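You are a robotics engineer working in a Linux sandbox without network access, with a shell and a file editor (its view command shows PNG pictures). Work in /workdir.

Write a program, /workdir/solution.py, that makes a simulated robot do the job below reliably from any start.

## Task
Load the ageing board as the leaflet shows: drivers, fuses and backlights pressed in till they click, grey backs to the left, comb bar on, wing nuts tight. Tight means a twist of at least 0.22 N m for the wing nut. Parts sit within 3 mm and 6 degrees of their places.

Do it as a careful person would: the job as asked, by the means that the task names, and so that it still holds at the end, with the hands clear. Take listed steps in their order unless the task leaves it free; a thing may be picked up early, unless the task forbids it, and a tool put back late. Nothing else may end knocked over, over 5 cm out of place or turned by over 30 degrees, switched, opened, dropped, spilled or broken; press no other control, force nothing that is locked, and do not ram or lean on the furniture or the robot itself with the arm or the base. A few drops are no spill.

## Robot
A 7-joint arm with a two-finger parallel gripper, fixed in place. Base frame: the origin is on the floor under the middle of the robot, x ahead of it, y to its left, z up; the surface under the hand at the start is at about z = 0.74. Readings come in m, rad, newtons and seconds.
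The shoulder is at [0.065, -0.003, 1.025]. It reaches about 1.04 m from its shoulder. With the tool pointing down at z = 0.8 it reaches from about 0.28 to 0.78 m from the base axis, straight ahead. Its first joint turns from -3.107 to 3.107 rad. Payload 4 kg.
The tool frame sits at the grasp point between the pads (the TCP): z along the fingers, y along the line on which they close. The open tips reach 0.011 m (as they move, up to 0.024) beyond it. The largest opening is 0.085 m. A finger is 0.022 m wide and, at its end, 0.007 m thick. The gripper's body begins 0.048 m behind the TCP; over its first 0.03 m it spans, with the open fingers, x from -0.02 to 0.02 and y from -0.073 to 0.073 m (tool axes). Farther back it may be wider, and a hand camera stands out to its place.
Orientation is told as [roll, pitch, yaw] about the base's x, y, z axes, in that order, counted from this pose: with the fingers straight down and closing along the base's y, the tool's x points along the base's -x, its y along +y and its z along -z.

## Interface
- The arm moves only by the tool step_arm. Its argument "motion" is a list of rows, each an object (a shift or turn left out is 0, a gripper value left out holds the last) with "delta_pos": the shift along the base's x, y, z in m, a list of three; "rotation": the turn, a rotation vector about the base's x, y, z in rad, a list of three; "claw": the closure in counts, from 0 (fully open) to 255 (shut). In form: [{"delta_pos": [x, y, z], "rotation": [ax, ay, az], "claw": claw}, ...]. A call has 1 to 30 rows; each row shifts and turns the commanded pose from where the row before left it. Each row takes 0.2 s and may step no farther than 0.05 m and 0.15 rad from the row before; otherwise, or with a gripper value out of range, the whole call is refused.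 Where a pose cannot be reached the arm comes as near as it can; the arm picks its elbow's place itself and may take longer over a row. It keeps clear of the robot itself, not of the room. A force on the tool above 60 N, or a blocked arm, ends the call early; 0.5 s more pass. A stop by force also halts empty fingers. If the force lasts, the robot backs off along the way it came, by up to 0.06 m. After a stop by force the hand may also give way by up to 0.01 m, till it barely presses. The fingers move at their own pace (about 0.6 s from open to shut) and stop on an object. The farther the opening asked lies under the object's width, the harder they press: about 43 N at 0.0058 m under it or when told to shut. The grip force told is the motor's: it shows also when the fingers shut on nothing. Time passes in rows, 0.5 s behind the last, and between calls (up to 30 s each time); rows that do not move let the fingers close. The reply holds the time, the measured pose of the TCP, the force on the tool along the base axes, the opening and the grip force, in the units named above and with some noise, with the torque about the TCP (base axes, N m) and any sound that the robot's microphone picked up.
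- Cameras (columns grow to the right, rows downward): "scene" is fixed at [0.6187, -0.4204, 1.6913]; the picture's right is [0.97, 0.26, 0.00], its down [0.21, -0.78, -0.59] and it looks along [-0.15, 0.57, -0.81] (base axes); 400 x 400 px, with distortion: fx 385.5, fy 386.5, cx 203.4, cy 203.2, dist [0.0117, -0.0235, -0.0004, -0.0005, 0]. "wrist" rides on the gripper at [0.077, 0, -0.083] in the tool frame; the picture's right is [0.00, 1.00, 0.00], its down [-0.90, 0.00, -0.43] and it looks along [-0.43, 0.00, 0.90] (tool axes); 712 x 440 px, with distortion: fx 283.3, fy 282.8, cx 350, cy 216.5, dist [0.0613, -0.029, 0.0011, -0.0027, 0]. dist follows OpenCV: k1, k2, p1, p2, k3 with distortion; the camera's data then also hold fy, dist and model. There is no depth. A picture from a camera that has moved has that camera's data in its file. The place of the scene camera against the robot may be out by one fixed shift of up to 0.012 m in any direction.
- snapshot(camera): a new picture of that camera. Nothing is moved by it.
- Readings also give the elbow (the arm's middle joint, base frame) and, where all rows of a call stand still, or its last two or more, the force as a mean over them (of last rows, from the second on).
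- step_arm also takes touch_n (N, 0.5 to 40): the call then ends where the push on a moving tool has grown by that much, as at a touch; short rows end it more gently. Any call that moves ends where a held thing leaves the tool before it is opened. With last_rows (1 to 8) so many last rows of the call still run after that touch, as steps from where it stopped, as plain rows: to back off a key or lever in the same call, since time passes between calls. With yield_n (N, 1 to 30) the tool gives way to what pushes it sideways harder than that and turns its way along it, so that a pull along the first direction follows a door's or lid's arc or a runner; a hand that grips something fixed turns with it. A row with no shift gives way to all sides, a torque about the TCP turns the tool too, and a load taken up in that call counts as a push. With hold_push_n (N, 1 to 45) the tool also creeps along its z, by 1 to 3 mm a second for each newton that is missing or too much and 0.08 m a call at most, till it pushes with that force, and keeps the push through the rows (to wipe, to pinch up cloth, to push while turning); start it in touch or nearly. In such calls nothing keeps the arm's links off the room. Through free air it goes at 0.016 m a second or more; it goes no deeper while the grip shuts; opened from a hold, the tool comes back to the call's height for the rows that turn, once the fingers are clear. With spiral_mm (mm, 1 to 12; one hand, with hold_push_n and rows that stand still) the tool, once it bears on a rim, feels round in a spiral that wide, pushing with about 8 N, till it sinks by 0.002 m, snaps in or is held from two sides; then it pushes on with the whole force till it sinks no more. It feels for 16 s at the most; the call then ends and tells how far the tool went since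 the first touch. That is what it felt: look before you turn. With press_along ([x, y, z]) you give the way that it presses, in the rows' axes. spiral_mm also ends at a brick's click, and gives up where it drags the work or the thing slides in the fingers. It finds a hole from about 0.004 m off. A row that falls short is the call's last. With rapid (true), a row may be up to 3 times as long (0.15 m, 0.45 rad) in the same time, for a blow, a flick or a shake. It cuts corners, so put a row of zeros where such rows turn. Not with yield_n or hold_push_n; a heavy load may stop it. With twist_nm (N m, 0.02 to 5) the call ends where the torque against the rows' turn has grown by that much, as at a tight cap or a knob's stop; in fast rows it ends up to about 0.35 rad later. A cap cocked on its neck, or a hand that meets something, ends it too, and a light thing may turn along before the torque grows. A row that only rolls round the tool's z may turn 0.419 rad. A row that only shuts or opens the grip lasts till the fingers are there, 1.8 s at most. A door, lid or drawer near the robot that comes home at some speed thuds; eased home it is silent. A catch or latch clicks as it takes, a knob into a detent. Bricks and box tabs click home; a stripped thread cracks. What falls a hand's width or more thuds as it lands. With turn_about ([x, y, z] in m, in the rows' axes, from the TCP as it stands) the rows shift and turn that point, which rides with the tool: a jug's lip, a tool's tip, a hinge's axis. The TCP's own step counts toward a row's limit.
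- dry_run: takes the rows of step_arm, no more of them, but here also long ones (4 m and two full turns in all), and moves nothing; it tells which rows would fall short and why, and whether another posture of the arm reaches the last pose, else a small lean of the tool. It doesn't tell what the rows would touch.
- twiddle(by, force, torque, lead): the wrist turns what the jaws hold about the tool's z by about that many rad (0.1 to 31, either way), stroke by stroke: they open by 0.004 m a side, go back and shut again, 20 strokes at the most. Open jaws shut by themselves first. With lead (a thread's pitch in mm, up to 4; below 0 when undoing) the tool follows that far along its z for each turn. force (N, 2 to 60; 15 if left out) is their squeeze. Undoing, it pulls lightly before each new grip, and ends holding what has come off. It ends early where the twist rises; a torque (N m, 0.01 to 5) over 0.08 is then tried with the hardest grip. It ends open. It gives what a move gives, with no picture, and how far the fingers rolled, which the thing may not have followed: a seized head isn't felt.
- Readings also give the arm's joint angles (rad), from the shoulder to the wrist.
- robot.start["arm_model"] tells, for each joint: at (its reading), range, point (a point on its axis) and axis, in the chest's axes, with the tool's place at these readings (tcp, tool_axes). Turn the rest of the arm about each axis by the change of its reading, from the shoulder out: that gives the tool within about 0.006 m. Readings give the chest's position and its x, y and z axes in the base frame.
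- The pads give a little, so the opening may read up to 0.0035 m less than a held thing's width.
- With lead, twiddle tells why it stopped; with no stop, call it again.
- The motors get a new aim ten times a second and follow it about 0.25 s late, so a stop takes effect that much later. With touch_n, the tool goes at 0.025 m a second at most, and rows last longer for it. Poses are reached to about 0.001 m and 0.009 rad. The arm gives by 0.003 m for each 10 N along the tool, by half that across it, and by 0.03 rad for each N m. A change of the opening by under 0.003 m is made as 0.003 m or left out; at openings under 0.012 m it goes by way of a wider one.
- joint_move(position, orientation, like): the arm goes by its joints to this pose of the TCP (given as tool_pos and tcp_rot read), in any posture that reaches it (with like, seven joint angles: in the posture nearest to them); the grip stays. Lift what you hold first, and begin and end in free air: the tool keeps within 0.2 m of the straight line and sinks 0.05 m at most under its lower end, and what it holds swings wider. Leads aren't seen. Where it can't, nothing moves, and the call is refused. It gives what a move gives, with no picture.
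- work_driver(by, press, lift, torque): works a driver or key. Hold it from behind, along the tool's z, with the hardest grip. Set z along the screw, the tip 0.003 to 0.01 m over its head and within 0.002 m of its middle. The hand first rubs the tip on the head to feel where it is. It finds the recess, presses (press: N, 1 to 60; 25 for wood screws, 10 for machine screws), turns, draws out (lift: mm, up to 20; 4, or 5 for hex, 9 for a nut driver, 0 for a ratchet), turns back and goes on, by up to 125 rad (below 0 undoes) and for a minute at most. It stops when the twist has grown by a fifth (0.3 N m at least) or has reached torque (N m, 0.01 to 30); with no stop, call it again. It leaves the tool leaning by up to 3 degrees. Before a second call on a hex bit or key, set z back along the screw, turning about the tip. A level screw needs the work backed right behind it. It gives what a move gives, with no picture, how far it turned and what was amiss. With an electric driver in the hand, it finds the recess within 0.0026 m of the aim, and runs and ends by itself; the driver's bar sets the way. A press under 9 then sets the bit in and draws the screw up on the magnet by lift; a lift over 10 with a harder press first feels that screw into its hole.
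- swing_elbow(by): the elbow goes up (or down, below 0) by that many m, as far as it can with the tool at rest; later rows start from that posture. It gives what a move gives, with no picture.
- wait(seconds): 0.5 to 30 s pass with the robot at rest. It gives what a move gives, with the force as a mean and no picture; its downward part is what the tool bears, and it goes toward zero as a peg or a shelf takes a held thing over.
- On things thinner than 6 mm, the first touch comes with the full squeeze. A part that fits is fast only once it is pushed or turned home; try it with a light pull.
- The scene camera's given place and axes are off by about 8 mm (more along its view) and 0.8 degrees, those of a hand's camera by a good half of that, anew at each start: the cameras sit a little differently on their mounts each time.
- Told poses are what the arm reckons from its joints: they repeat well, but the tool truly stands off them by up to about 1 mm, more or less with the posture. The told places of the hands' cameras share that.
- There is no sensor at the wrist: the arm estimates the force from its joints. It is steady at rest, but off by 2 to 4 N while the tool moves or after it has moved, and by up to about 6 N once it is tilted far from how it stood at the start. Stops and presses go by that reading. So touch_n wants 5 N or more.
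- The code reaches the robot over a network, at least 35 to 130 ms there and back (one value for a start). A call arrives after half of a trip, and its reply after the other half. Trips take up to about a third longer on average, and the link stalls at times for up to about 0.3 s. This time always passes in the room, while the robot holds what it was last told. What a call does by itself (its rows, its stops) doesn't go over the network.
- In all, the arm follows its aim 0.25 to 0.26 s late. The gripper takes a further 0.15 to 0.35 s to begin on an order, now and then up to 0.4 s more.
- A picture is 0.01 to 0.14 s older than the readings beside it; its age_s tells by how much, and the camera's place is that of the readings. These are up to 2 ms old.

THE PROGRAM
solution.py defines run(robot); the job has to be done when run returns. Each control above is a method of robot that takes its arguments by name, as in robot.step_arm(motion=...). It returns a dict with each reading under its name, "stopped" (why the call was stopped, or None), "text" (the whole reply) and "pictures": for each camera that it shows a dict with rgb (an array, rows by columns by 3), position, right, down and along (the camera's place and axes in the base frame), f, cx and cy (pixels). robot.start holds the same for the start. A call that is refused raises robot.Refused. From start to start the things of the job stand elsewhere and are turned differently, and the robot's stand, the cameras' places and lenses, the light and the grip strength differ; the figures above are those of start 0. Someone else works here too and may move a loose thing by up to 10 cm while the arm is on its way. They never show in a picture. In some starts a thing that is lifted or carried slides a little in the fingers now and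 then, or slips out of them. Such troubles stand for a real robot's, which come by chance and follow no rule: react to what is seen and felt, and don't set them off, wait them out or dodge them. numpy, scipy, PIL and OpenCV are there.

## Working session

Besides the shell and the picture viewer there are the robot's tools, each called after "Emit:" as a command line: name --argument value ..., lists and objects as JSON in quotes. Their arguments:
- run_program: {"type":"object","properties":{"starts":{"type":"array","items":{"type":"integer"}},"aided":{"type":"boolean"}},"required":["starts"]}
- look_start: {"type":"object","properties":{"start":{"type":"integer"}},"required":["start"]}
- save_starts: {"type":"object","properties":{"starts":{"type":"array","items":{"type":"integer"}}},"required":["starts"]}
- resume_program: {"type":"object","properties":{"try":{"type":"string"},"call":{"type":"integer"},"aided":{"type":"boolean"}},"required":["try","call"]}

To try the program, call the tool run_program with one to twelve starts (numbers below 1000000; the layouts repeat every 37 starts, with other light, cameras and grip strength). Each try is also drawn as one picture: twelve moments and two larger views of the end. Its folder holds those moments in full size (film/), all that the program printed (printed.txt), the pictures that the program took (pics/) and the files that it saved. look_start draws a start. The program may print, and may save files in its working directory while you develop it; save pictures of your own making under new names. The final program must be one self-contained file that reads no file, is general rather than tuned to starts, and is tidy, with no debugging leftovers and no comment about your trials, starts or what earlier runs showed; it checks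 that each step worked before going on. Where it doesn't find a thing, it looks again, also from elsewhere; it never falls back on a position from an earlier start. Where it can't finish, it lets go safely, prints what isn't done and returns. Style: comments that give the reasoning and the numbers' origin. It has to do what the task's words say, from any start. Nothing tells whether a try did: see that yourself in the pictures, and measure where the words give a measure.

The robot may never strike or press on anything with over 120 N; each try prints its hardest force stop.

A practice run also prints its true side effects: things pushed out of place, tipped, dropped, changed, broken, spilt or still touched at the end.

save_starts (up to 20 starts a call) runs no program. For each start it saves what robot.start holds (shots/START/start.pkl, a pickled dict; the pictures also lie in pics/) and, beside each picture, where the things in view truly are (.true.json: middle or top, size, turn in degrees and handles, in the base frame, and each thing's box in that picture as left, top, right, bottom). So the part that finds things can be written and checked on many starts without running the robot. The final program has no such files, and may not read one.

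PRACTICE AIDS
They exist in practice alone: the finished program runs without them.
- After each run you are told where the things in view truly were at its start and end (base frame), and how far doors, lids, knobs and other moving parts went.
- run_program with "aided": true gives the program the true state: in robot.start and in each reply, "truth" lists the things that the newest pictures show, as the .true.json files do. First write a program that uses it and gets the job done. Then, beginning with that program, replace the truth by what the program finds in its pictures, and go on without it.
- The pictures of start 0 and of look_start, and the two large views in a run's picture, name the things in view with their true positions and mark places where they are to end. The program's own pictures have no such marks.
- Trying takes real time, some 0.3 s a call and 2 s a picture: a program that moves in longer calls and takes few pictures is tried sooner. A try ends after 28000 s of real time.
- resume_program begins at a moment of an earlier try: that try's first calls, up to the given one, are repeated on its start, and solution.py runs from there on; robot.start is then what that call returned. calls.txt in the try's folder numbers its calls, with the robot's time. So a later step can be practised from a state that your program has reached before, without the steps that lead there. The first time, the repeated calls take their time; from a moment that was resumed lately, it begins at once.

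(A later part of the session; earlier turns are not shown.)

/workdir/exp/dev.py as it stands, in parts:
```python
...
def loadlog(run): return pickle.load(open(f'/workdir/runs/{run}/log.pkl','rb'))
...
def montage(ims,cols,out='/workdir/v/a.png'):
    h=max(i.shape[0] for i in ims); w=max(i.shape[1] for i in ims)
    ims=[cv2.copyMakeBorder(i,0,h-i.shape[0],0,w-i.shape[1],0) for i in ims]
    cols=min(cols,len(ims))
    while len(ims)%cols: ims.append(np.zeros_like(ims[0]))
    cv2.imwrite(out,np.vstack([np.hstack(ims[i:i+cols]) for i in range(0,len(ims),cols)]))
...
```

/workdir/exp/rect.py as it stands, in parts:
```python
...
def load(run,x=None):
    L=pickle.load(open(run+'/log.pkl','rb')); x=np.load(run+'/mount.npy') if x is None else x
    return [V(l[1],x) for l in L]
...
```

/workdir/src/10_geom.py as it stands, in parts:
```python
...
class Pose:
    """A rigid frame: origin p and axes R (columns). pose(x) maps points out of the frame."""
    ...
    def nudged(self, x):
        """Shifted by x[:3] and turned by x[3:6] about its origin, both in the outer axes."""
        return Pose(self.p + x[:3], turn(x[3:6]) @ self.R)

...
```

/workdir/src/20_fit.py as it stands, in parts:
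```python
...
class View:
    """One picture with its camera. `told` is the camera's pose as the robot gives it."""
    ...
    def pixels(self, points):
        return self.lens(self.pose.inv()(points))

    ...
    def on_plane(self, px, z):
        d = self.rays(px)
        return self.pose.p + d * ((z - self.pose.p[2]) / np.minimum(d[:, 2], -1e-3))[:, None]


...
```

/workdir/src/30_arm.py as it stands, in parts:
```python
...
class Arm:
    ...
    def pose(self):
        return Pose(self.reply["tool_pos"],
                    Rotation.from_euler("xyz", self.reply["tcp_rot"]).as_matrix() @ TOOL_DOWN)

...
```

```bash
cd /workdir && cat src/30_arm.py exp/dbg.py exp/e5.py
```

```text
# ---------------------------------------------------------------- the arm

TOOL_DOWN = np.diag([-1.0, 1.0, -1.0])      # the tool's axes at roll = pitch = yaw = 0
FULL_OPEN = 0.0853
WRIST = 0.31                                # from the TCP back to where the wrist bends (arm_model)
CAMERA = np.array([0.077, 0.0, -0.083])     # the hand camera's place in the tool frame


class Trouble(Exception):
    """A step did not come out as it should."""


def tip_reach(width):
    """How far the finger tips stand beyond the TCP. The fingers swing on 57.5 mm links, which
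    gives the stated 11 mm when open and 24 mm when shut."""
    return np.sqrt(0.0575 ** 2 - (width / 2 - 0.0056) ** 2) - 0.033


def hand_axes(side, lean=0.0):
    """Tool axes with the camera on the level side `side`; lean > 0 swings the fingers that way."""
    x = level(side)
    y = np.cross(-UP, x)
    return turn(y * lean) @ np.column_stack([x, y, -UP])


def stance(pose):
    """The yaw and lean of hand_axes that come nearest to the pose, and the turn left over."""
    side = level(np.cross(pose.y, -UP))
    lean = np.arctan2(pose.z @ side, -pose.z[2])
    return bearing(side), lean, hand_axes(side, lean).T @ pose.R


def sweep(a, b, step=0.045, swing=0.14):
    """Poses on the way from a to b. The hand yaws the way round that keeps its camera from
    passing the robot's side, where the last joint ends."""
    ends = []
    for pose in (a, b):
        yaw, lean, rest = stance(pose)
        out = bearing(pose.p - WRIST * pose.z)
        ends.append(np.concatenate([pose.p, [out + wrap(yaw - out), lean], Rotation.from_matrix(rest).as_rotvec()]))
    d = ends[1] - ends[0]
    n = int(max(np.linalg.norm(d[:3]) / step, (np.hypot(d[3], d[4]) + np.linalg.norm(d[5:])) / swing)) + 1
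    return [Pose(e[:3], hand_axes(heading(e[3]), e[4]) @ turn(e[5:])) for e in np.linspace(*ends, n + 1)[1:]]


class Kinematics:
    """The arm's joints, from the model that the robot gives at the start."""

    def __init__(self, start):
        model = start["arm_model"]
        chest = Pose(start["chest position"], np.array(start["chest axes"]).T)
        self.zero = np.array(model["at"])
        self.low, self.high = np.array(model["range"]).T
        self.points, self.axes = chest(model["point"]), np.array(model["axis"]) @ chest.R.T
        self.tool = chest @ Pose(model["tcp"], np.array(model["tool_axes"]).T)

    def forward(self, q):
        """The tool's pose, and a point on each joint's axis with that axis."""
        R, p = np.eye(3), np.zeros(3)
        points, axes = np.empty((7, 3)), np.empty((7, 3))
        for k in range(7):
            points[k], axes[k] = R @ self.points[k] + p, R @ self.axes[k]
            R = R @ turn(self.axes[k] * (q[k] - self.zero[k]))
            p = points[k] - R @ self.points[k]
        return Pose(p, R) @ self.tool, points, axes

    def solve(self, goal, seed, margin=0.12):
        """Joint angles near `seed` that reach the goal with the elbow up, or None."""
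        q = np.array(seed, float)
        low, high = self.low + margin, self.high - margin
        low[3] += 0.25          # a nearly straight elbow cannot follow small corrections
        for _ in range(40):
            tool, points, axes = self.forward(q)
            miss = np.concatenate([goal.p - tool.p, 0.3 * cv2.Rodrigues(goal.R @ tool.R.T)[0][:, 0]])
            J = np.vstack([np.cross(axes, tool.p - points).T, 0.3 * axes.T])
            over = np.clip(q, low, high) - q
            pull = np.where(over != 0, 0.3, 0.0)
            pull[2] += 2e-5     # the third joint swings the elbow out, and is best left at 0
            want = np.where(over != 0, over, -q)
            step = np.linalg.solve(J.T @ J + np.diag(pull + 2e-4), J.T @ miss + pull * want)
            q += step * min(1, 0.4 / (np.abs(step).max() + 1e-9))
            if np.abs(step).max() < 4e-3:
                break
        ok = np.linalg.norm(miss) < 2e-3 and np.abs(over).max() < 0.03 and abs(q[2]) < 1.1
        return q if ok else None

    def posture(self, goal):
        """The elbow-up posture that reaches the goal, or None. It is found by leaning the hand
        over from straight down, so that the wrist never has to flip."""
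        yaw, lean, rest = stance(goal)
        wrist = goal.p - WRIST * goal.z
        if not 0.24 < np.linalg.norm(wrist - self.points[1]) < 0.73:    # upper arm 0.42, forearm 0.314
            return None
        q = np.array([bearing(wrist), 0.5, 0, 1.5, 0, 1.1, 0])
        tool, _, axes = self.forward(q)
        q[6] = np.arctan2(np.cross(tool.x, heading(yaw)) @ axes[6], tool.x @ heading(yaw))
        for share in np.linspace(0, 1, 1 + int(np.ceil(abs(lean) / 0.2))) if abs(lean) > 0.01 else (1.0,):
            R = hand_axes(heading(yaw), share * lean) @ rest
            q = self.solve(Pose(wrist + WRIST * R[:, 2], R), q)
            if q is None:
                return None
        return q

    @staticmethod
    def strain(q):
        """Grows as the elbow swings out or straightens and as the wrist nears its limits."""
        return (q[2] ** 2 + 0.05 * (q[4] ** 2 + q[6] ** 2) + 2 * max(abs(q[6]) - 2.4, 0)
                + 2 * max(abs(q[5]) - 1.7, 0) + 2 * max(0.7 - q[3], 0) + 2 * max(q[3] - 2.25, 0))


class Arm:
    """Moves by poses instead of rows, and keeps the last readings.

    The arm follows its commanded pose with a dead band of 1 mm and 0.009 rad. Rows are counted
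    from that commanded pose, so it is tracked here as `aim`; counting from the measured pose
    would add the dead band twice.
    """

    def __init__(self, robot):
        self.robot, self.reply = robot, robot.start
        self.kinematics = Kinematics(robot.start)
        self.aim = self.pose

    @property
    def pose(self):
        return Pose(self.reply["tool_pos"],
                    Rotation.from_euler("xyz", self.reply["tcp_rot"]).as_matrix() @ TOOL_DOWN)

    @property
    def joints(self):
        return np.array(self.reply["joint angles"])

    @property
    def width(self):
        return self.reply["width"]

    @property
    def force(self):
        return np.array(self.reply.get("mean force", self.reply["contact_force"]))

    def call(self, name, **arguments):
        try:
            self.reply = getattr(self.robot, name)(**arguments)
        except self.robot.Refused as refusal:
            raise Trouble(f"{name} was refused: {refusal}") from None
        return self.reply["stopped"]

    def rows(self, rows, **options):
        """Runs rows in as many calls as they need. Returns why it stopped early, or None."""
        for k in range(0, len(rows), 30):
            for row in rows[k:k + 30]:
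                self.aim = self.aim.nudged(row.get("delta_pos", [0.0] * 3) + row.get("rotation", [0.0] * 3))
            stopped = self.call("step_arm", motion=rows[k:k + 30], **options)
            off = np.concatenate([self.pose.p - self.aim.p, turn_between(self.aim.R, self.pose.R)])
            if stopped or "hold_push_n" in options or np.linalg.norm(off[:3]) > 4 * MM:
                self.aim = self.pose
            elif any(np.any(row.get("delta_pos", 0)) for row in rows):
                self.aim = self.aim.nudged(0.25 * off)      # follows a slow drift, not the dead band
            if stopped:
                return stopped
        return None

    def path(self, poses, step=0.048, swing=0.148):
        """Rows from the commanded pose through the given poses in straight lines."""
        rows, last = [], self.aim
        for pose in poses:
            shift, rotation = pose.p - last.p, turn_between(last.R, pose.R)
            n = int(max(np.linalg.norm(shift) / step, np.linalg.norm(rotation) / swing)) + 1
            rows += [{"delta_pos": (shift / n).tolist(), "rotation": (rotation / n).tolist()}] * n
            last = pose
        return rows

    def move(self, *poses, step=0.048, opening=None, **options):
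        rows = self.path(poses, step)
        if opening is not None:
            rows[0] = dict(rows[0], claw=self.claw(opening))
        return self.rows(rows, **options)

    def joint_move(self, pose, like):
        angles = Rotation.from_matrix(pose.R @ TOOL_DOWN).as_euler("xyz")
        self.call("joint_move", position=pose.p.tolist(), orientation=angles.tolist(), like=like.tolist())
        self.aim = self.pose

    @staticmethod
    def claw(opening):
        return int(np.clip(round((FULL_OPEN - opening) * 3000), 0, 255))    # 3 counts to the mm

    def grip(self, opening):
        self.rows([{"claw": self.claw(opening)}, {"delta_pos": [0.0, 0.0, 0.0]}])


import pickle
LOG=[]
_call=Arm.call
def _dbg(self,name,**a):
    s=_call(self,name,**a); r=self.reply
    known=('mean force','time_s','tool_pos','tcp_rot','contact_force','wrist_torque','width','grasp_force','joint angles','elbow','chest','joints allow')
    extra=[l for l in r['text'].split('\n') if not l.startswith(known)]
    print('  %s%s t=%.1f p=%s r=%s F=%s T=%s w=%.1f g=%.0f'%(name[:4],{k:v for k,v in a.items() if k not in('motion','position','orientation','like')} or '',r['time_s'],np.round(np.array(r['tool_pos'])*1e3,1).tolist(),r['tcp_rot'],r['contact_force'],r['wrist_torque'][2],r['width']*1e3,r['grasp_force']),'q',np.round(r['joint angles'],1).tolist() if name=='joint_move' else '',extra or '',[k for k in r if not k.startswith(known) and k not in('stopped','text','pictures','truth')] or '')
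    return s
Arm.call=_dbg
def snap(arm,tag,cam='wrist'):
    r=arm.robot.snapshot(camera=cam); LOG.append((tag,r['pictures'][cam],{k:v for k,v in arm.reply.items() if k not in('pictures','truth')},r.get('truth')))
    print('snap',len(LOG)-1,tag); pickle.dump(LOG,open('log.pkl','wb')); return r
def truth(r,name):
    for t in r.get('truth') or []:
        if name in t['name']: print('   TRUTH',{k:v for k,v in t.items() if k not in('box','size')})
def jm(arm,pose):
    arm.joint_move(pose,arm.kinematics.posture(pose))
def tv(arm,pose,**k):
    print('  want q',arm.kinematics.posture(pose)); arm.move(*sweep(arm.aim,pose),**k); print('  got q',arm.joints)
def at(point,R,local): return Pose(np.array(point)-R@np.array(local),R)
CAM=np.array([0.077,0,-0.083])
B=flat_pose([0.4901,-0.100,0.7616],-np.pi/2); PL=flat_pose([0.4778,-0.405,0.744],-np.pi/2); RK=flat_pose([0.470,0.220,0.744],-np.pi/2)
np.set_printoptions(suppress=True,precision=2)
ST=[{'delta_pos':[0,0,0]}]
def press(a,name):
    r=snap(a,'in'); truth(r,name)
    for f in(10,18,26,34,42):
        a.rows(ST*5,hold_push_n=f)
    r=snap(a,'pressed'); truth(r,name)
    a.rows(ST*3)
    a.rows([{'delta_pos':[0,0,0.004]}]+ST*3)
    a.rows([{'delta_pos':[0,0,0.004]}]+ST*3)
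    a.rows([{'delta_pos':[0,0,0.004]}]+ST*3)
def run(robot):
    a=Arm(robot)
    c=np.array([0.288,-0.4024,0.747]); blade=heading((8.165+90)*DEG)
    g=at(c-UP*0.005,hand_axes(-blade),[0,0,0.024]); jm(a,g.shifted(UP*0.12)); a.move(g.shifted(UP*0.02),opening=0.04); a.move(g,step=0.01,touch_n=6); a.grip(0)
    held=a.pose.inv()@Pose(c,hand_axes(blade))
    c=np.array([0.31,-0.40,0.747]); blade=heading(25*DEG); g=Pose(c,hand_axes(blade))@held.inv()
    a.move(a.aim.shifted(UP*0.03),g.shifted(UP*0.03)); a.move(g.shifted(-UP*0.002),step=0.01,touch_n=6); a.grip(0.04); a.move(g.shifted(UP*0.12))
    R=hand_axes(blade,55*DEG); g=at(c-blade*0.002,R,[-0.006,0,0.0195])
    tv(a,g.shifted(UP*0.12)); a.move(g.shifted(UP*0.03)); snap(a,'pre')
    a.move(g,step=0.01,touch_n=6); a.grip(0)
    zz=-blade; D=Pose(c,np.column_stack([np.cross(UP,zz),UP,zz])); held=a.pose.inv()@D
    a.move(g.shifted(UP*0.15))
    for yaw in(0,np.pi):
        T=PL@flat_pose(np.array([55,18,10+11])*MM,yaw)@held.inv()
        if T.z@PL.y>0: goal=T
    tv(a,goal.shifted(UP*0.14)); snap(a,'over'); h=goal.shifted(UP*0.011); a.move(h.shifted(UP*0.02)); a.move(h,step=0.01); r=snap(a,'hover'); truth(r,'white driver'); snap(a,'s','scene')
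    a.move(goal.shifted(-UP*0.003),step=0.003,touch_n=6); r=snap(a,'in'); truth(r,'white driver'); print(goal.p*1e3)
    a.grip(0.04); a.move(a.aim.shifted(-goal.z*0.04)); r=snap(a,'rel'); truth(r,'white driver'); a.move(a.aim.shifted(UP*0.1))
    c=PL(np.array([55,18,21])*MM); R=hand_axes(PL.x); g=at(c-UP*0.005,R,[0,0,0.024])
    tv(a,g.shifted(UP*0.12)); a.move(g.shifted(UP*0.03),opening=0.026); r=snap(a,'pre2'); truth(r,'white driver'); a.move(g,step=0.01,touch_n=6); a.grip(0)
    held=a.pose.inv()@flat_pose(c,-np.pi/2)
    a.move(g.shifted(UP*0.14)); snap(a,'lift2')
    goal=B@Pose(np.array([-95,-37,10+11])*MM)@held.inv()
    tv(a,goal.shifted(UP*0.12)); h=goal.shifted(UP*0.011); a.move(h); r=snap(a,'hover2'); truth(r,'white driver'); print(goal.p*1e3)
    a.move(goal.shifted(-UP*0.004),step=0.003,touch_n=6); press(a,'white driver')
    a.grip(0.026); a.move(a.aim.shifted(UP*0.04));  r=snap(a,'done'); truth(r,'white driver'); a.move(a.aim.shifted(UP*0.09))
    # fuse
    c=PL(np.array([55,-32,13])*MM); g=at(c+UP*0.0005,hand_axes(PL.x),[0,0,0.024])
    tv(a,g.shifted(UP*0.15),opening=0.018); a.move(g.shifted(UP*0.03)); snap(a,'fpre'); a.move(g,step=0.01,touch_n=6); a.grip(0); snap(a,'fgrip')
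    held=a.pose.inv()@flat_pose(PL(np.array([55,-32,3])*MM),-np.pi/2)
    a.move(g.shifted(UP*0.15)); r=snap(a,'flift'); truth(r,'fuse')
    goal=B@Pose(np.array([-59,-37,2])*MM)@held.inv()
    tv(a,goal.shifted(UP*0.12)); h=goal.shifted(UP*0.011); a.move(h); r=snap(a,'fhover'); truth(r,'fuse'); print(goal.p*1e3)
    a.move(goal.shifted(-UP*0.004),step=0.003,touch_n=6); press(a,'fuse')
    a.grip(0.018); a.move(a.aim.shifted(UP*0.04));  r=snap(a,'fdone'); truth(r,'fuse'); a.move(a.aim.shifted(UP*0.11))
    # backlight by its edges, to see its face
    c=RK(np.array([65,-75,85])*MM); g=at(c-UP*0.015,hand_axes(PL.x),[0,0,0.023])
    tv(a,g.shifted(UP*0.12),opening=0.05); a.move(g.shifted(UP*0.03)); a.move(g,step=0.01,touch_n=6); a.grip(0); a.move(g.shifted(UP*0.06)); snap(a,'face'); snap(a,'s','scene')
    a.move(g.shifted(UP*0.003),step=0.01,touch_n=6);  a.grip(0.05); a.move(g.shifted(UP*0.06))
```

```bash
cd /workdir && cat exp/dev.py up.py dump.py && python3 dump.py runs/009_start6 && ls runs/009_start6 runs/009_start6/l && python3 up.py v/a.png 1 -c2 runs/009_start6/l/008.png runs/009_start6/l/015.png runs/009_start6/l/018.png runs/009_start6/l/019.png
```

```text
import pickle,glob,sys
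for f in sorted(glob.glob('/workdir/src/*.py')): exec(compile(open(f).read(),f,'exec'))
np.set_printoptions(suppress=True,linewidth=170,precision=3)
def loadlog(run): return pickle.load(open(f'/workdir/runs/{run}/log.pkl','rb'))
def draw(view,model,seen,s=2,crop=None,col=(0,0,255),im=None):
    if im is None: im=cv2.resize(view.rgb[:,:,::-1].astype('u1'),None,fx=s,fy=s,interpolation=cv2.INTER_CUBIC)
    i,j,t,o=outline(view,model,seen,1.5)
    px=view.lens(seen[i]*(1-t)+seen[j]*t)
    for p in px:
        q=np.rint((p+0.5)*s-0.5).astype(int)
        if 0<=q[0]<im.shape[1] and 0<=q[1]<im.shape[0]: im[q[1],q[0]]=col
    if crop:
        c=(view.lens(seen).mean(0)*s).astype(int); im=cv2.copyMakeBorder(im,crop,crop,crop,crop,0)
        c=np.clip(c,0,[im.shape[1]-2*crop,im.shape[0]-2*crop]); im=im[c[1]:c[1]+2*crop,c[0]:c[0]+2*crop]
    return im
def montage(ims,cols,out='/workdir/v/a.png'):
    h=max(i.shape[0] for i in ims); w=max(i.shape[1] for i in ims)
    ims=[cv2.copyMakeBorder(i,0,h-i.shape[0],0,w-i.shape[1],0) for i in ims]
    cols=min(cols,len(ims))
    while len(ims)%cols: ims.append(np.zeros_like(ims[0]))
    cv2.imwrite(out,np.vstack([np.hstack(ims[i:i+cols]) for i in range(0,len(ims),cols)]))
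import functools
def shapefit(Vs,solids,dims,P0,psig,reaches,dsig=1.5,crop=None,s=3,least=4,spacing=2.5,show=None):
    names=list(dims); d0=np.array([dims[k] for k in names],float)
    S=lambda d: solids(type('o',(),dict(zip(names,d))))
    model=Model(S(d0)); nd=len(d0)
    @functools.lru_cache(100)
    def corners(t): return np.vstack([s[0] for s in S(d0+np.array(t))])
    def place(x,k): return (Vs[k].pose.nudged(x[6+nd+6*k:12+nd+6*k]).inv()@P0.nudged(x[:6]))(corners(tuple(x[6:6+nd])))
    sig=np.r_[psig,[dsig]*nd,np.tile([0.1e-3]*3+[0.3e-3]*3,len(Vs))]
    x,sh=fit(Vs,model,place,sig,reaches,spacing=spacing,least=least)
    P=P0.nudged(x[:6]); print('share %.2f'%sh,P.p*1e3,'eul',Rotation.from_matrix(P.R).as_euler('ZYX',degrees=True),dict(zip(names,np.round(d0+x[6:6+nd],2).tolist())))
    return [draw(Vs[k],model,place(x,k),s,crop) for k in (show or range(len(Vs)))],P
def mkviews(L,ids,m):
    Vs=[View(L[i][1],Pose().nudged(m)) for i in ids]
    for v in Vs: v.hidden[262:,:265]=True; v.hidden[262:,455:]=True; v.hidden[420:]=True
    return Vs
import sys,cv2,numpy as np
# up.py out scale [rot] files...
out=sys.argv[1]; s=float(sys.argv[2]); fs=sys.argv[3:]
rot=False; cols=2; crop=None
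while fs and fs[0].startswith('-'):
    a=fs.pop(0)
    if a=='-r': rot=True
    elif a.startswith('-c'): cols=int(a[2:])
    elif a.startswith('-b'): crop=[int(x) for x in a[2:].split(',')]
ims=[]
for f in fs:
    i=cv2.imread(f)
    if crop: i=i[crop[1]:crop[3],crop[0]:crop[2]]
    if rot: i=cv2.rotate(i,cv2.ROTATE_180)
    i=cv2.resize(i,None,fx=s,fy=s,interpolation=cv2.INTER_CUBIC if s>=1 else cv2.INTER_AREA)
    if len(fs)>1: cv2.putText(i,f.split('/')[-1][:-4],(4,16),0,0.55,(0,255,255),1)
    ims.append(i)
cols=min(cols,len(ims))
h=max(i.shape[0] for i in ims); w=max(i.shape[1] for i in ims)
ims=[cv2.copyMakeBorder(i,0,h-i.shape[0],0,w-i.shape[1],0) for i in ims]
while len(ims)%cols: ims.append(np.zeros_like(ims[0]))
cv2.imwrite(out,np.vstack([np.hstack(ims[i:i+cols]) for i in range(0,len(ims),cols)]))
import sys,pickle,cv2,os
run=sys.argv[1]; L=pickle.load(open(run+'/log.pkl','rb')); os.makedirs(run+'/l',exist_ok=True)
for i,(tag,p,r,t) in enumerate(L):
    cv2.imwrite(f'{run}/l/{i:03d}.png',p['rgb'][:,:,::-1])
print([(i,l[0]) for i,l in enumerate(L)])
[(0, 'pre'), (1, 'over'), (2, 'hover'), (3, 's'), (4, 'in'), (5, 'rel'), (6, 'pre2'), (7, 'lift2'), (8, 'hover2'), (9, 'in'), (10, 'pressed'), (11, 'done'), (12, 'fpre'), (13, 'fgrip'), (14, 'flift'), (15, 'fhover'), (16, 'in'), (17, 'pressed'), (18, 'fdone'), (19, 'face'), (20, 's')]
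runs/009_start6:
calls.txt
film
film.png
l
log.pkl
pics
printed.txt
solution.py

runs/009_start6/l:
000.png
001.png
002.png
003.png
004.png
005.png
006.png
007.png
008.png
009.png
010.png
011.png
012.png
013.png
014.png
015.png
016.png
017.png
018.png
019.png
020.png
```

View /workdir/v/a.png

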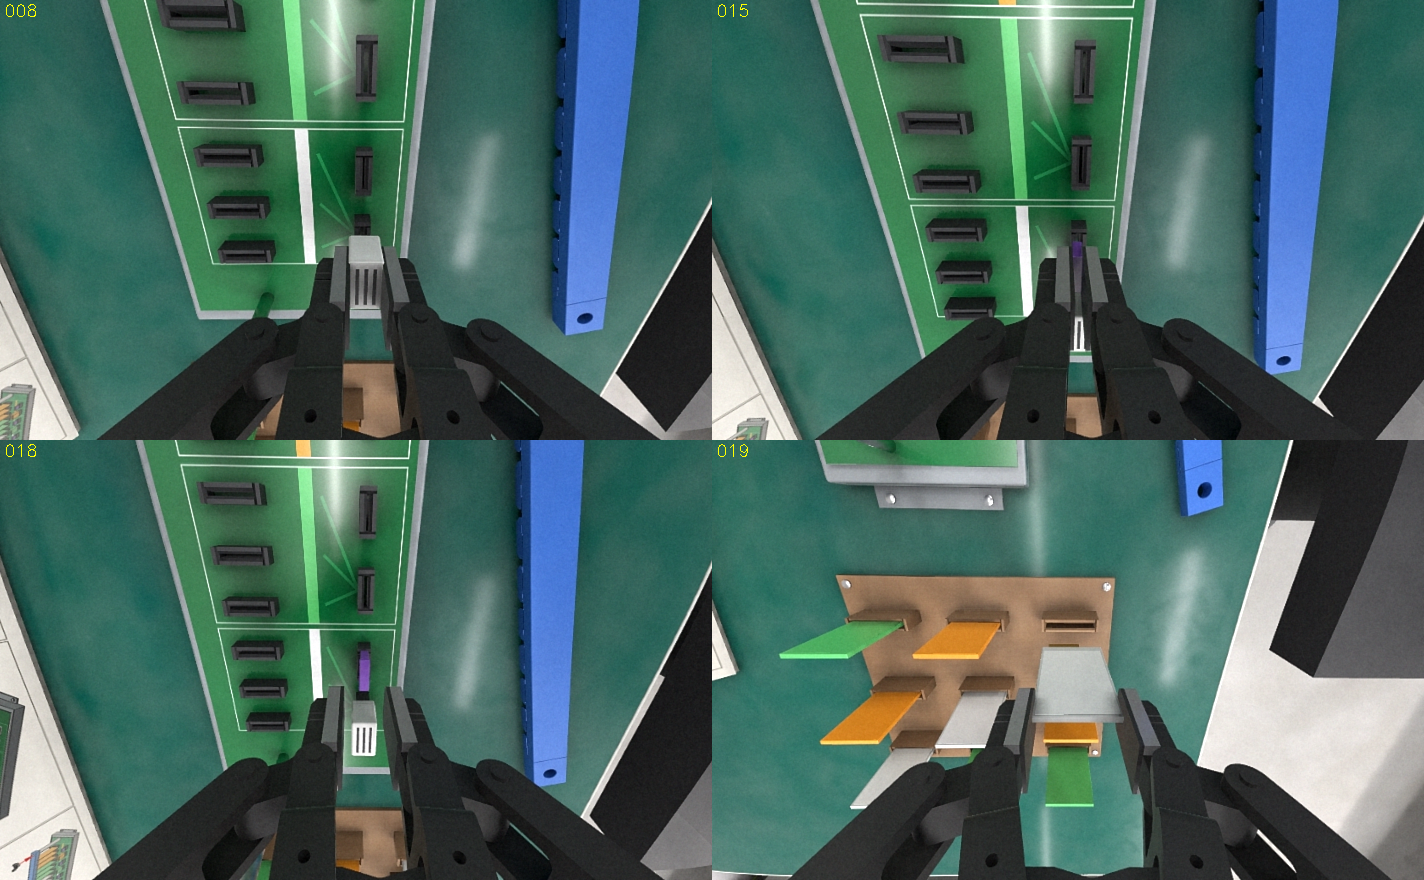

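View /workdir/start0/pics/000_scene.png

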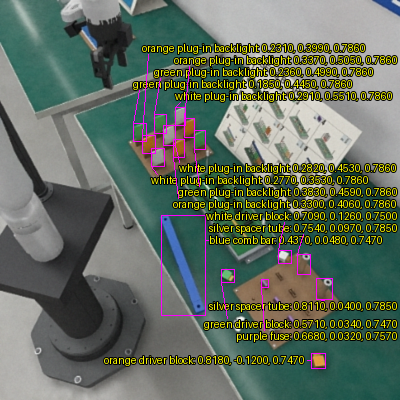

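```bash
cd /workdir && python3 up.py v/a.png 5 -b260,150,460,330 runs/009_start6/l/019.png; cat shots/6/pics/*wrist*.true.json | head -c 1500; ls shots/6/pics; python3 - <<'E'
import json,glob
for f in glob.glob('/workdir/shots/6/pics/*scene*.true.json'):
    d=json.load(open(f))
    for t in (d if isinstance(d,list) else d.get('things',d)): print({k:v for k,v in t.items() if k!='box'})
E
```

```text
{"time_s": 0.0, "things": [{"name": "blue comb bar", "centre": [0.344, -0.072, 0.747], "size": [0.306, 0.024, 0.014], "yaw": -74.0, "tilt": 0, "foot_top_z": [0.74, 0.754], "box": [419, -2, 684, 99]}, {"name": "silver spacer tube", "centre": [0.552, -0.365, 0.785], "size": [0.018, 0.018, 0.082], "yaw": -90.0, "tilt": 0, "foot_top_z": [0.744, 0.826], "box": [306, 198, 325, 233]}, {"name": "silver spacer tube", "centre": [0.552, -0.445, 0.785], "size": [0.018, 0.018, 0.082], "yaw": -90.0, "tilt": 0, "foot_top_z": [0.744, 0.826], "box": [246, 197, 274, 232]}, {"name": "white plug-in backlight", "centre": [0.47, 0.221, 0.786], "size": [0.003, 0.038, 0.085], "yaw": -90.0, "tilt": 2, "foot_top_z": [0.744, 0.829]}, {"name": "white plug-in backlight", "centre": [0.545, 0.284, 0.786], "size": [0.003, 0.038, 0.085], "yaw": -90.0, "tilt": 2, "foot_top_z": [0.744, 0.829]}, {"name": "white plug-in backlight", "centre": [0.395, 0.154, 0.786], "size": [0.003, 0.038, 0.085], "yaw": -90.0, "tilt": 2, "foot_top_z": [0.744, 0.829], "box": [706, 84, 725, 118]}, {"name": "green plug-in backlight", "centre": [0.395, 0.284, 0.786], "size": [0.003, 0.038, 0.085], "yaw": -90.0, "tilt": 2, "foot_top_z": [0.744, 0.829]}, {"name": "green plug-in backlight", "centre": [0.545, 0.154, 0.786], "size": [0.003, 0.038, 0.085], "yaw": -90.0, "tilt": 2, "foot_top_z": [0.744, 0.829], "box": [657, 194, 714, 238]},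 {"name": "green plug-in backlight", "centre": [0.47, 0.286, 0.786], "size": [0.003, 0.038, 0.085], "ya000_scene.json
000_scene.png
000_scene.true.json
000_wrist.json
000_wrist.png
000_wrist.true.json
{'name': 'blue comb bar', 'centre': [0.344, -0.072, 0.747], 'size': [0.306, 0.024, 0.014], 'yaw': -74.0, 'tilt': 0, 'foot_top_z': [0.74, 0.754]}
{'name': 'silver spacer tube', 'centre': [0.552, -0.365, 0.785], 'size': [0.018, 0.018, 0.082], 'yaw': -90.0, 'tilt': 0, 'foot_top_z': [0.744, 0.826]}
{'name': 'silver spacer tube', 'centre': [0.552, -0.445, 0.785], 'size': [0.018, 0.018, 0.082], 'yaw': -90.0, 'tilt': 0, 'foot_top_z': [0.744, 0.826]}
{'name': 'white plug-in backlight', 'centre': [0.47, 0.221, 0.786], 'size': [0.003, 0.038, 0.085], 'yaw': -90.0, 'tilt': 2, 'foot_top_z': [0.744, 0.829]}
{'name': 'white plug-in backlight', 'centre': [0.545, 0.284, 0.786], 'size': [0.003, 0.038, 0.085], 'yaw': -90.0, 'tilt': 2, 'foot_top_z': [0.744, 0.829]}
{'name': 'white plug-in backlight', 'centre': [0.395, 0.154, 0.786], 'size': [0.003, 0.038, 0.085], 'yaw': -90.0, 'tilt': 2, 'foot_top_z': [0.744, 0.829]}
{'name': 'green plug-in backlight', 'centre': [0.395, 0.284, 0.786], 'size': [0.003, 0.038, 0.085], 'yaw': -90.0, 'tilt': 2, 'foot_top_z': [0.744, 0.829]}
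{'name': 'green plug-in backlight', 'centre': [0.545, 0.154, 0.786], 'size': [0.003, 0.038, 0.085], 'yaw': -90.0, 'tilt': 2, 'foot_top_z': [0.744, 0.829]}
{'name': 'green plug-in backlight', 'centre': [0.47, 0.286, 0.786], 'size': [0.003, 0.038, 0.085], 'yaw': -90.0, 'tilt': 2, 'foot_top_z': [0.744, 0.829]}
{'name': 'orange plug-in backlight', 'centre': [0.545, 0.219, 0.786], 'size': [0.003, 0.038, 0.085], 'yaw': -90.0, 'tilt': 2, 'foot_top_z': [0.744, 0.829]}
{'name': 'orange plug-in backlight', 'centre': [0.47, 0.154, 0.786], 'size': [0.003, 0.038, 0.085], 'yaw': -90.0, 'tilt': 2, 'foot_top_z': [0.744, 0.829]}
{'name': 'orange plug-in backlight', 'centre': [0.395, 0.219, 0.786], 'size': [0.003, 0.038, 0.085], 'yaw': -90.0, 'tilt': 2, 'foot_top_z': [0.744, 0.829]}
{'name': 'green driver block', 'centre': [0.506, -0.323, 0.751], 'size': [0.024, 0.014, 0.03], 'yaw': -161.0, 'tilt': 90, 'foot_top_z': [0.744, 0.758]}
{'name': 'orange driver block', 'centre': [0.609, -0.234, 0.747], 'size': [0.024, 0.014, 0.03], 'yaw': -172.0, 'tilt': 90, 'foot_top_z': [0.74, 0.754]}
{'name': 'white driver block', 'centre': [0.287, -0.398, 0.747], 'size': [0.024, 0.014, 0.03], 'yaw': 8.0, 'tilt': 90, 'foot_top_z': [0.74, 0.754]}
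{'name': 'purple fuse', 'centre': [0.445, -0.35, 0.757], 'size': [0.019, 0.005, 0.02], 'yaw': -90.0, 'tilt': 8, 'foot_top_z': [0.747, 0.767]}
```

View /workdir/v/a.png

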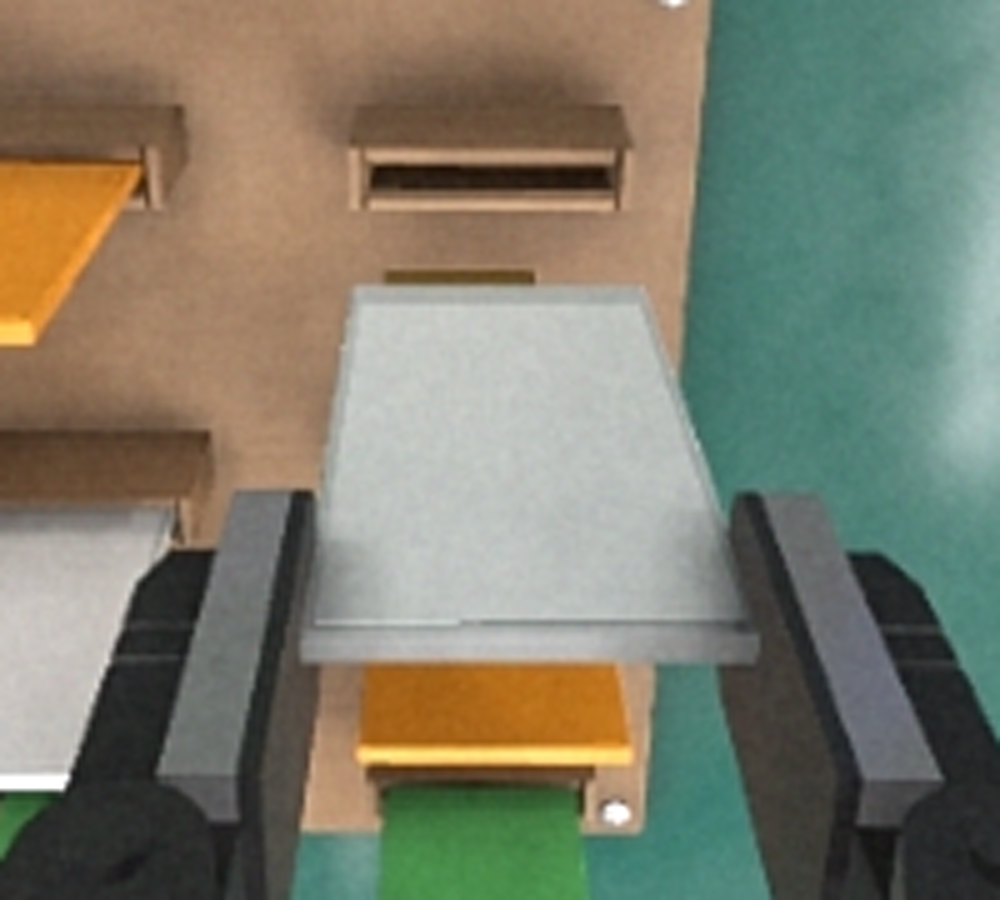

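```bash
cd /workdir
cat exp/e3.py | head -30; python3 - <<'E'
exec(open('/workdir/exp/dev.py').read())
L=loadlog('006_start6'); m=np.load('/workdir/runs/005_start6/mount2.npy')
ims=[]
for i,l in enumerate(L):
    if l[1]['rgb'].shape[1]<700: continue
    v=View(l[1],Pose().nudged(m)); p=v.pixels(np.array([0.349,-0.493,0.748]))
    print(i,l[0],p,v.pose.p)
    if 40<p[0]<670 and 40<p[1]<400:
        c=v.rgb[int(p[1])-40:int(p[1])+40,int(p[0])-45:int(p[0])+45,::-1].astype('u1'); ims.append(cv2.resize(c,None,fx=4,fy=4,interpolation=cv2.INTER_CUBIC))
montage(ims,4)
E
```

```text
def run(robot):
    a=Arm(robot)
    c=np.array([0.288,-0.4024,0.747]); blade=heading((8.165+90)*DEG)
    g=at(c-UP*0.005,hand_axes(-blade),[0,0,0.024]); jm(a,g.shifted(UP*0.12)); a.move(g.shifted(UP*0.02),opening=0.04); a.move(g,step=0.01,touch_n=6); a.grip(0); snap(a,'fetch')
    held=a.pose.inv()@Pose(c,hand_axes(blade))
    c=np.array([0.31,-0.40,0.747]); blade=heading(25*DEG); g=Pose(c,hand_axes(blade))@held.inv()
    a.move(a.pose.shifted(UP*0.03),g.shifted(UP*0.03)); a.move(g.shifted(-UP*0.002),step=0.01,touch_n=6); a.grip(0.04); a.move(g.shifted(UP*0.12)); r=snap(a,'staged'); truth(r,'white driver')
    R=hand_axes(blade,55*DEG); loc=np.array([-0.006,0,0.0195])
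    g=at(c-blade*0.002,R,loc)
    r=robot.dry_run(motion=a.path([g.shifted(UP*0.1)],step=1,swing=3)); print(r['text'],list(r))
    print([np.round(q,2) for q in a.kinematics.postures(g)])
    jm(a,g.shifted(UP*0.12)); a.move(g.shifted(UP*0.03),opening=0.04); snap(a,'pre')
    a.move(g,step=0.01,touch_n=6); a.settle(g); snap(a,'at'); a.grip(0); snap(a,'grip'); snap(a,'s','scene')
    zz=-blade; D=Pose(c,np.column_stack([np.cross(UP,zz),UP,zz])); held=a.pose.inv()@D
    a.move(g.shifted(UP*0.15)); r=snap(a,'lift'); truth(r,'white driver')
    goal=None
    for yaw in(0,np.pi):
        T=PL@flat_pose(np.array([55,18,10+11])*MM,yaw)@held.inv()
        if T.z@PL.y>0: goal=T
    jm(a,goal.shifted(UP*0.14)); snap(a,'over'); h=goal.shifted(UP*0.011); a.move(h.shifted(UP*0.02)); a.move(h,step=0.01); a.settle(h); r=snap(a,'hover'); truth(r,'white driver'); snap(a,'s','scene')
    a.move(goal.shifted(-UP*0.003),step=0.003,touch_n=6); r=snap(a,'in'); truth(r,'white driver'); print(goal.p)
    a.grip(0.04); a.move(a.pose.shifted(-goal.z*0.04)); r=snap(a,'rel'); truth(r,'white driver'); a.move(a.pose.shifted(UP*0.1))
    # regrasp across thickness
    c=PL(np.array([55,18,21])*MM); R=hand_axes(PL.x); g=at(c-UP*0.005,R,[0,0,0.024])
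    jm(a,g.shifted(UP*0.12)); a.move(g.shifted(UP*0.03),opening=0.026); r=snap(a,'pre2'); truth(r,'white driver'); a.move(g,step=0.01,touch_n=6); a.settle(g); a.grip(0); snap(a,'grip2')
    held=a.pose.inv()@flat_pose(c,-np.pi/2)
    a.move(g.shifted(UP*0.14)); snap(a,'lift2')
    goal=B@Pose(np.array([-95,-37,10+11])*MM)@held.inv()
    a.move(goal.shifted(UP*0.12)); h=goal.shifted(UP*0.011); a.move(h); a.settle(h); r=snap(a,'hover2'); truth(r,'white driver'); print(goal.p)
    a.move(goal.shifted(-UP*0.004),step=0.003,touch_n=6); r=snap(a,'in2'); truth(r,'white driver')
0 nut [363.724 208.444] [ 0.402 -0.488  0.866]
1 nut [362.771 209.981] [ 0.381 -0.537  0.866]
2 nut [362.605 211.028] [ 0.326 -0.543  0.866]
3 nut [364.707 208.443] [ 0.318 -0.505  0.874]
4 nut [364.633 209.959] [ 0.355 -0.495  0.879]
5 nut [360.558 210.105] [ 0.352 -0.489  0.878]
6 nut [360.88  209.711] [ 0.373 -0.444  0.866]
```

View /workdir/v/a.png

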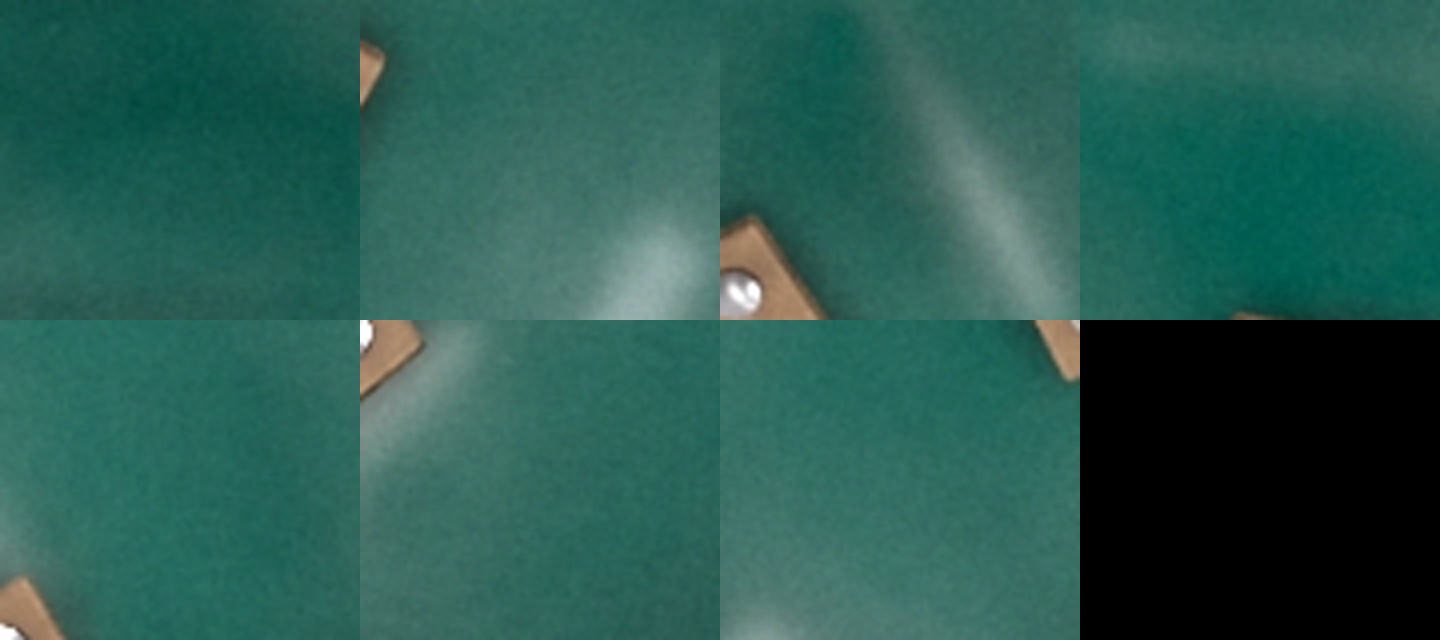

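```bash
cd /workdir && python3 - <<'E'
exec(open('/workdir/exp/dev.py').read())
for run in ('005_start6','006_start6','009_start6'):
  L=loadlog(run)
  seen=set()
  for i,l in enumerate(L):
    for t in l[3] or []:
        if 'nut' in t['name'] or 'white driver' in t['name'] and run!='009_start6':
            k=(t['name'],tuple(t['centre']),t['yaw'],t['tilt'],tuple(t['size']))
            if k not in seen: print(run,i,k); seen.add(k)
E
python3 dump.py runs/006_start6; python3 up.py v/a.png 0.7 -c3 runs/006_start6/l/00[0-5].png; sed -n '/^def run/,$p' runs/006_start6/solution.py | head -20
```

```text
006_start6 0 ('white driver block', (0.287, -0.398, 0.747), 8.0, 90, (0.024, 0.014, 0.03))
006_start6 0 ('wing nut', (0.385, -0.311, 0.749), 77.0, 82, (0.038, 0.016, 0.02))
009_start6 8 ('wing nut', (0.385, -0.311, 0.749), 77.0, 82, (0.038, 0.016, 0.02))
009_start6 19 ('wing nut', (0.35, -0.49, 0.748), 147.0, 90, (0.038, 0.016, 0.02))
[(0, 'nut'), (1, 'nut'), (2, 'nut'), (3, 'nut'), (4, 'nut'), (5, 'nut'), (6, 'nut')]
def run(robot):
    a=Arm(robot)
    # nut close-ups
    n=np.array([0.349,-0.493,0.748])
    jm(a,at(n+[0,0,0.25],hand_axes(EX),CAM))
    for side,lean,h in((0,0,0.13),(-60,0,0.13),(-120,0,0.13),(-170,10,0.13),(-120,25,0.13),(-40,25,0.13),(60,0,0.14)):
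        R=hand_axes(heading(side*DEG),lean*DEG); a.move(at(n,R,[0.022,0,0.035])); snap(a,'nut')
    # white driver: body centre (0.288,-0.4024,0.747), its top points along -y_rot
    c=np.array([0.288,-0.4024,0.747]); blade=heading((8.165+90)*DEG)
    R=hand_axes(blade,55*DEG); loc=np.array([-0.006,0,0.0195])
    g=at(c-blade*0.002,R,loc)
    r=robot.dry_run(motion=a.path([g.shifted(UP*0.1)],step=1,swing=3)); print(r)
    a.move(a.pose.shifted(UP*0.12))
    print([np.round(q,2) for q in a.kinematics.postures(g)])
    jm(a,g.shifted(UP*0.12)); a.move(g.shifted(UP*0.03),opening=0.04); snap(a,'pre')
    a.move(g,step=0.01,touch_n=6); a.settle(g); snap(a,'at'); a.grip(0); snap(a,'grip'); snap(a,'s','scene')
    zz=-blade; D=Pose(c,np.column_stack([np.cross(UP,zz),UP,zz])); held=a.pose.inv()@D
    a.move(g.shifted(UP*0.15)); r=snap(a,'lift'); truth(r,'white driver')
    goal=None
    for yaw in(0,np.pi):
```

View /workdir/v/a.png

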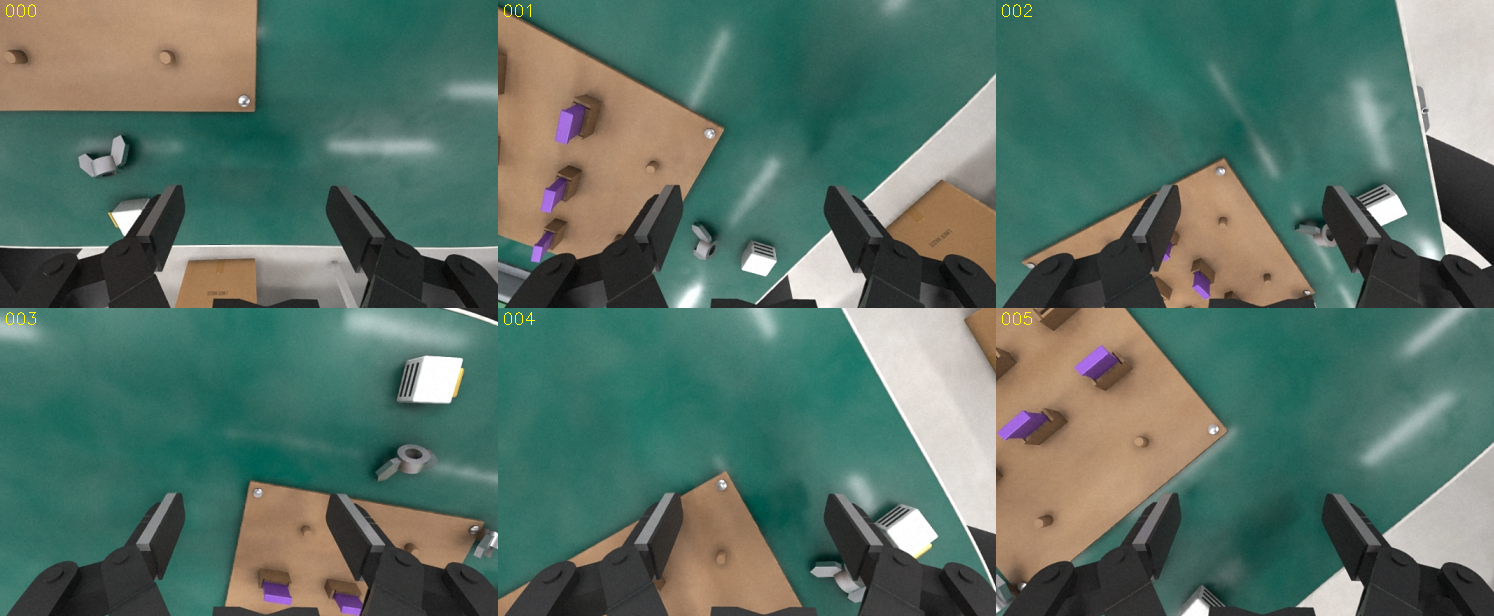

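```bash
cd /workdir && python3 - <<'E'
exec(open('/workdir/exp/dev.py').read())
L=loadlog('006_start6'); m=np.load('/workdir/runs/005_start6/mount2.npy')
Vs=[View(l[1],Pose().nudged(m)) for l in L]
n=Vs[0].on_plane(np.array([[148,232.]]),0.748)[0]; print(n)
ims=[]
for v in Vs:
    p=v.pixels(n)
    im=cv2.copyMakeBorder(v.rgb,60,60,60,60,0); p=p+60
    if 60<p[0]<770 and 60<p[1]<490:
        c=im[int(p[1])-45:int(p[1])+45,int(p[0])-50:int(p[0])+50,::-1].astype('u1'); ims.append(cv2.resize(c,None,fx=4,fy=4,interpolation=cv2.INTER_CUBIC))
montage(ims,3)
import json,glob
for s in range(24):
    d=pickle.load(open(f'/workdir/shots/{s}/start.pkl','rb'))
    out={}
    for f in glob.glob(f'/workdir/shots/{s}/pics/*.true.json'):
        for t in json.load(open(f))['things']:
            if 'nut' in t['name']: out[tuple(t['centre'])]=(t['yaw'],t['tilt'],t['foot_top_z'])
    print(s,out)
E
```

```text
[ 0.337 -0.393  0.748]
0 {}
1 {}
2 {}
3 {}
4 {}
5 {}
6 {}
7 {}
8 {}
9 {(0.684, -0.118, 0.748): (60.0, 90, [0.74, 0.756])}
10 {}
11 {}
12 {}
13 {}
14 {}
15 {}
16 {}
17 {}
18 {}
19 {}
20 {}
21 {}
22 {}
23 {}
```

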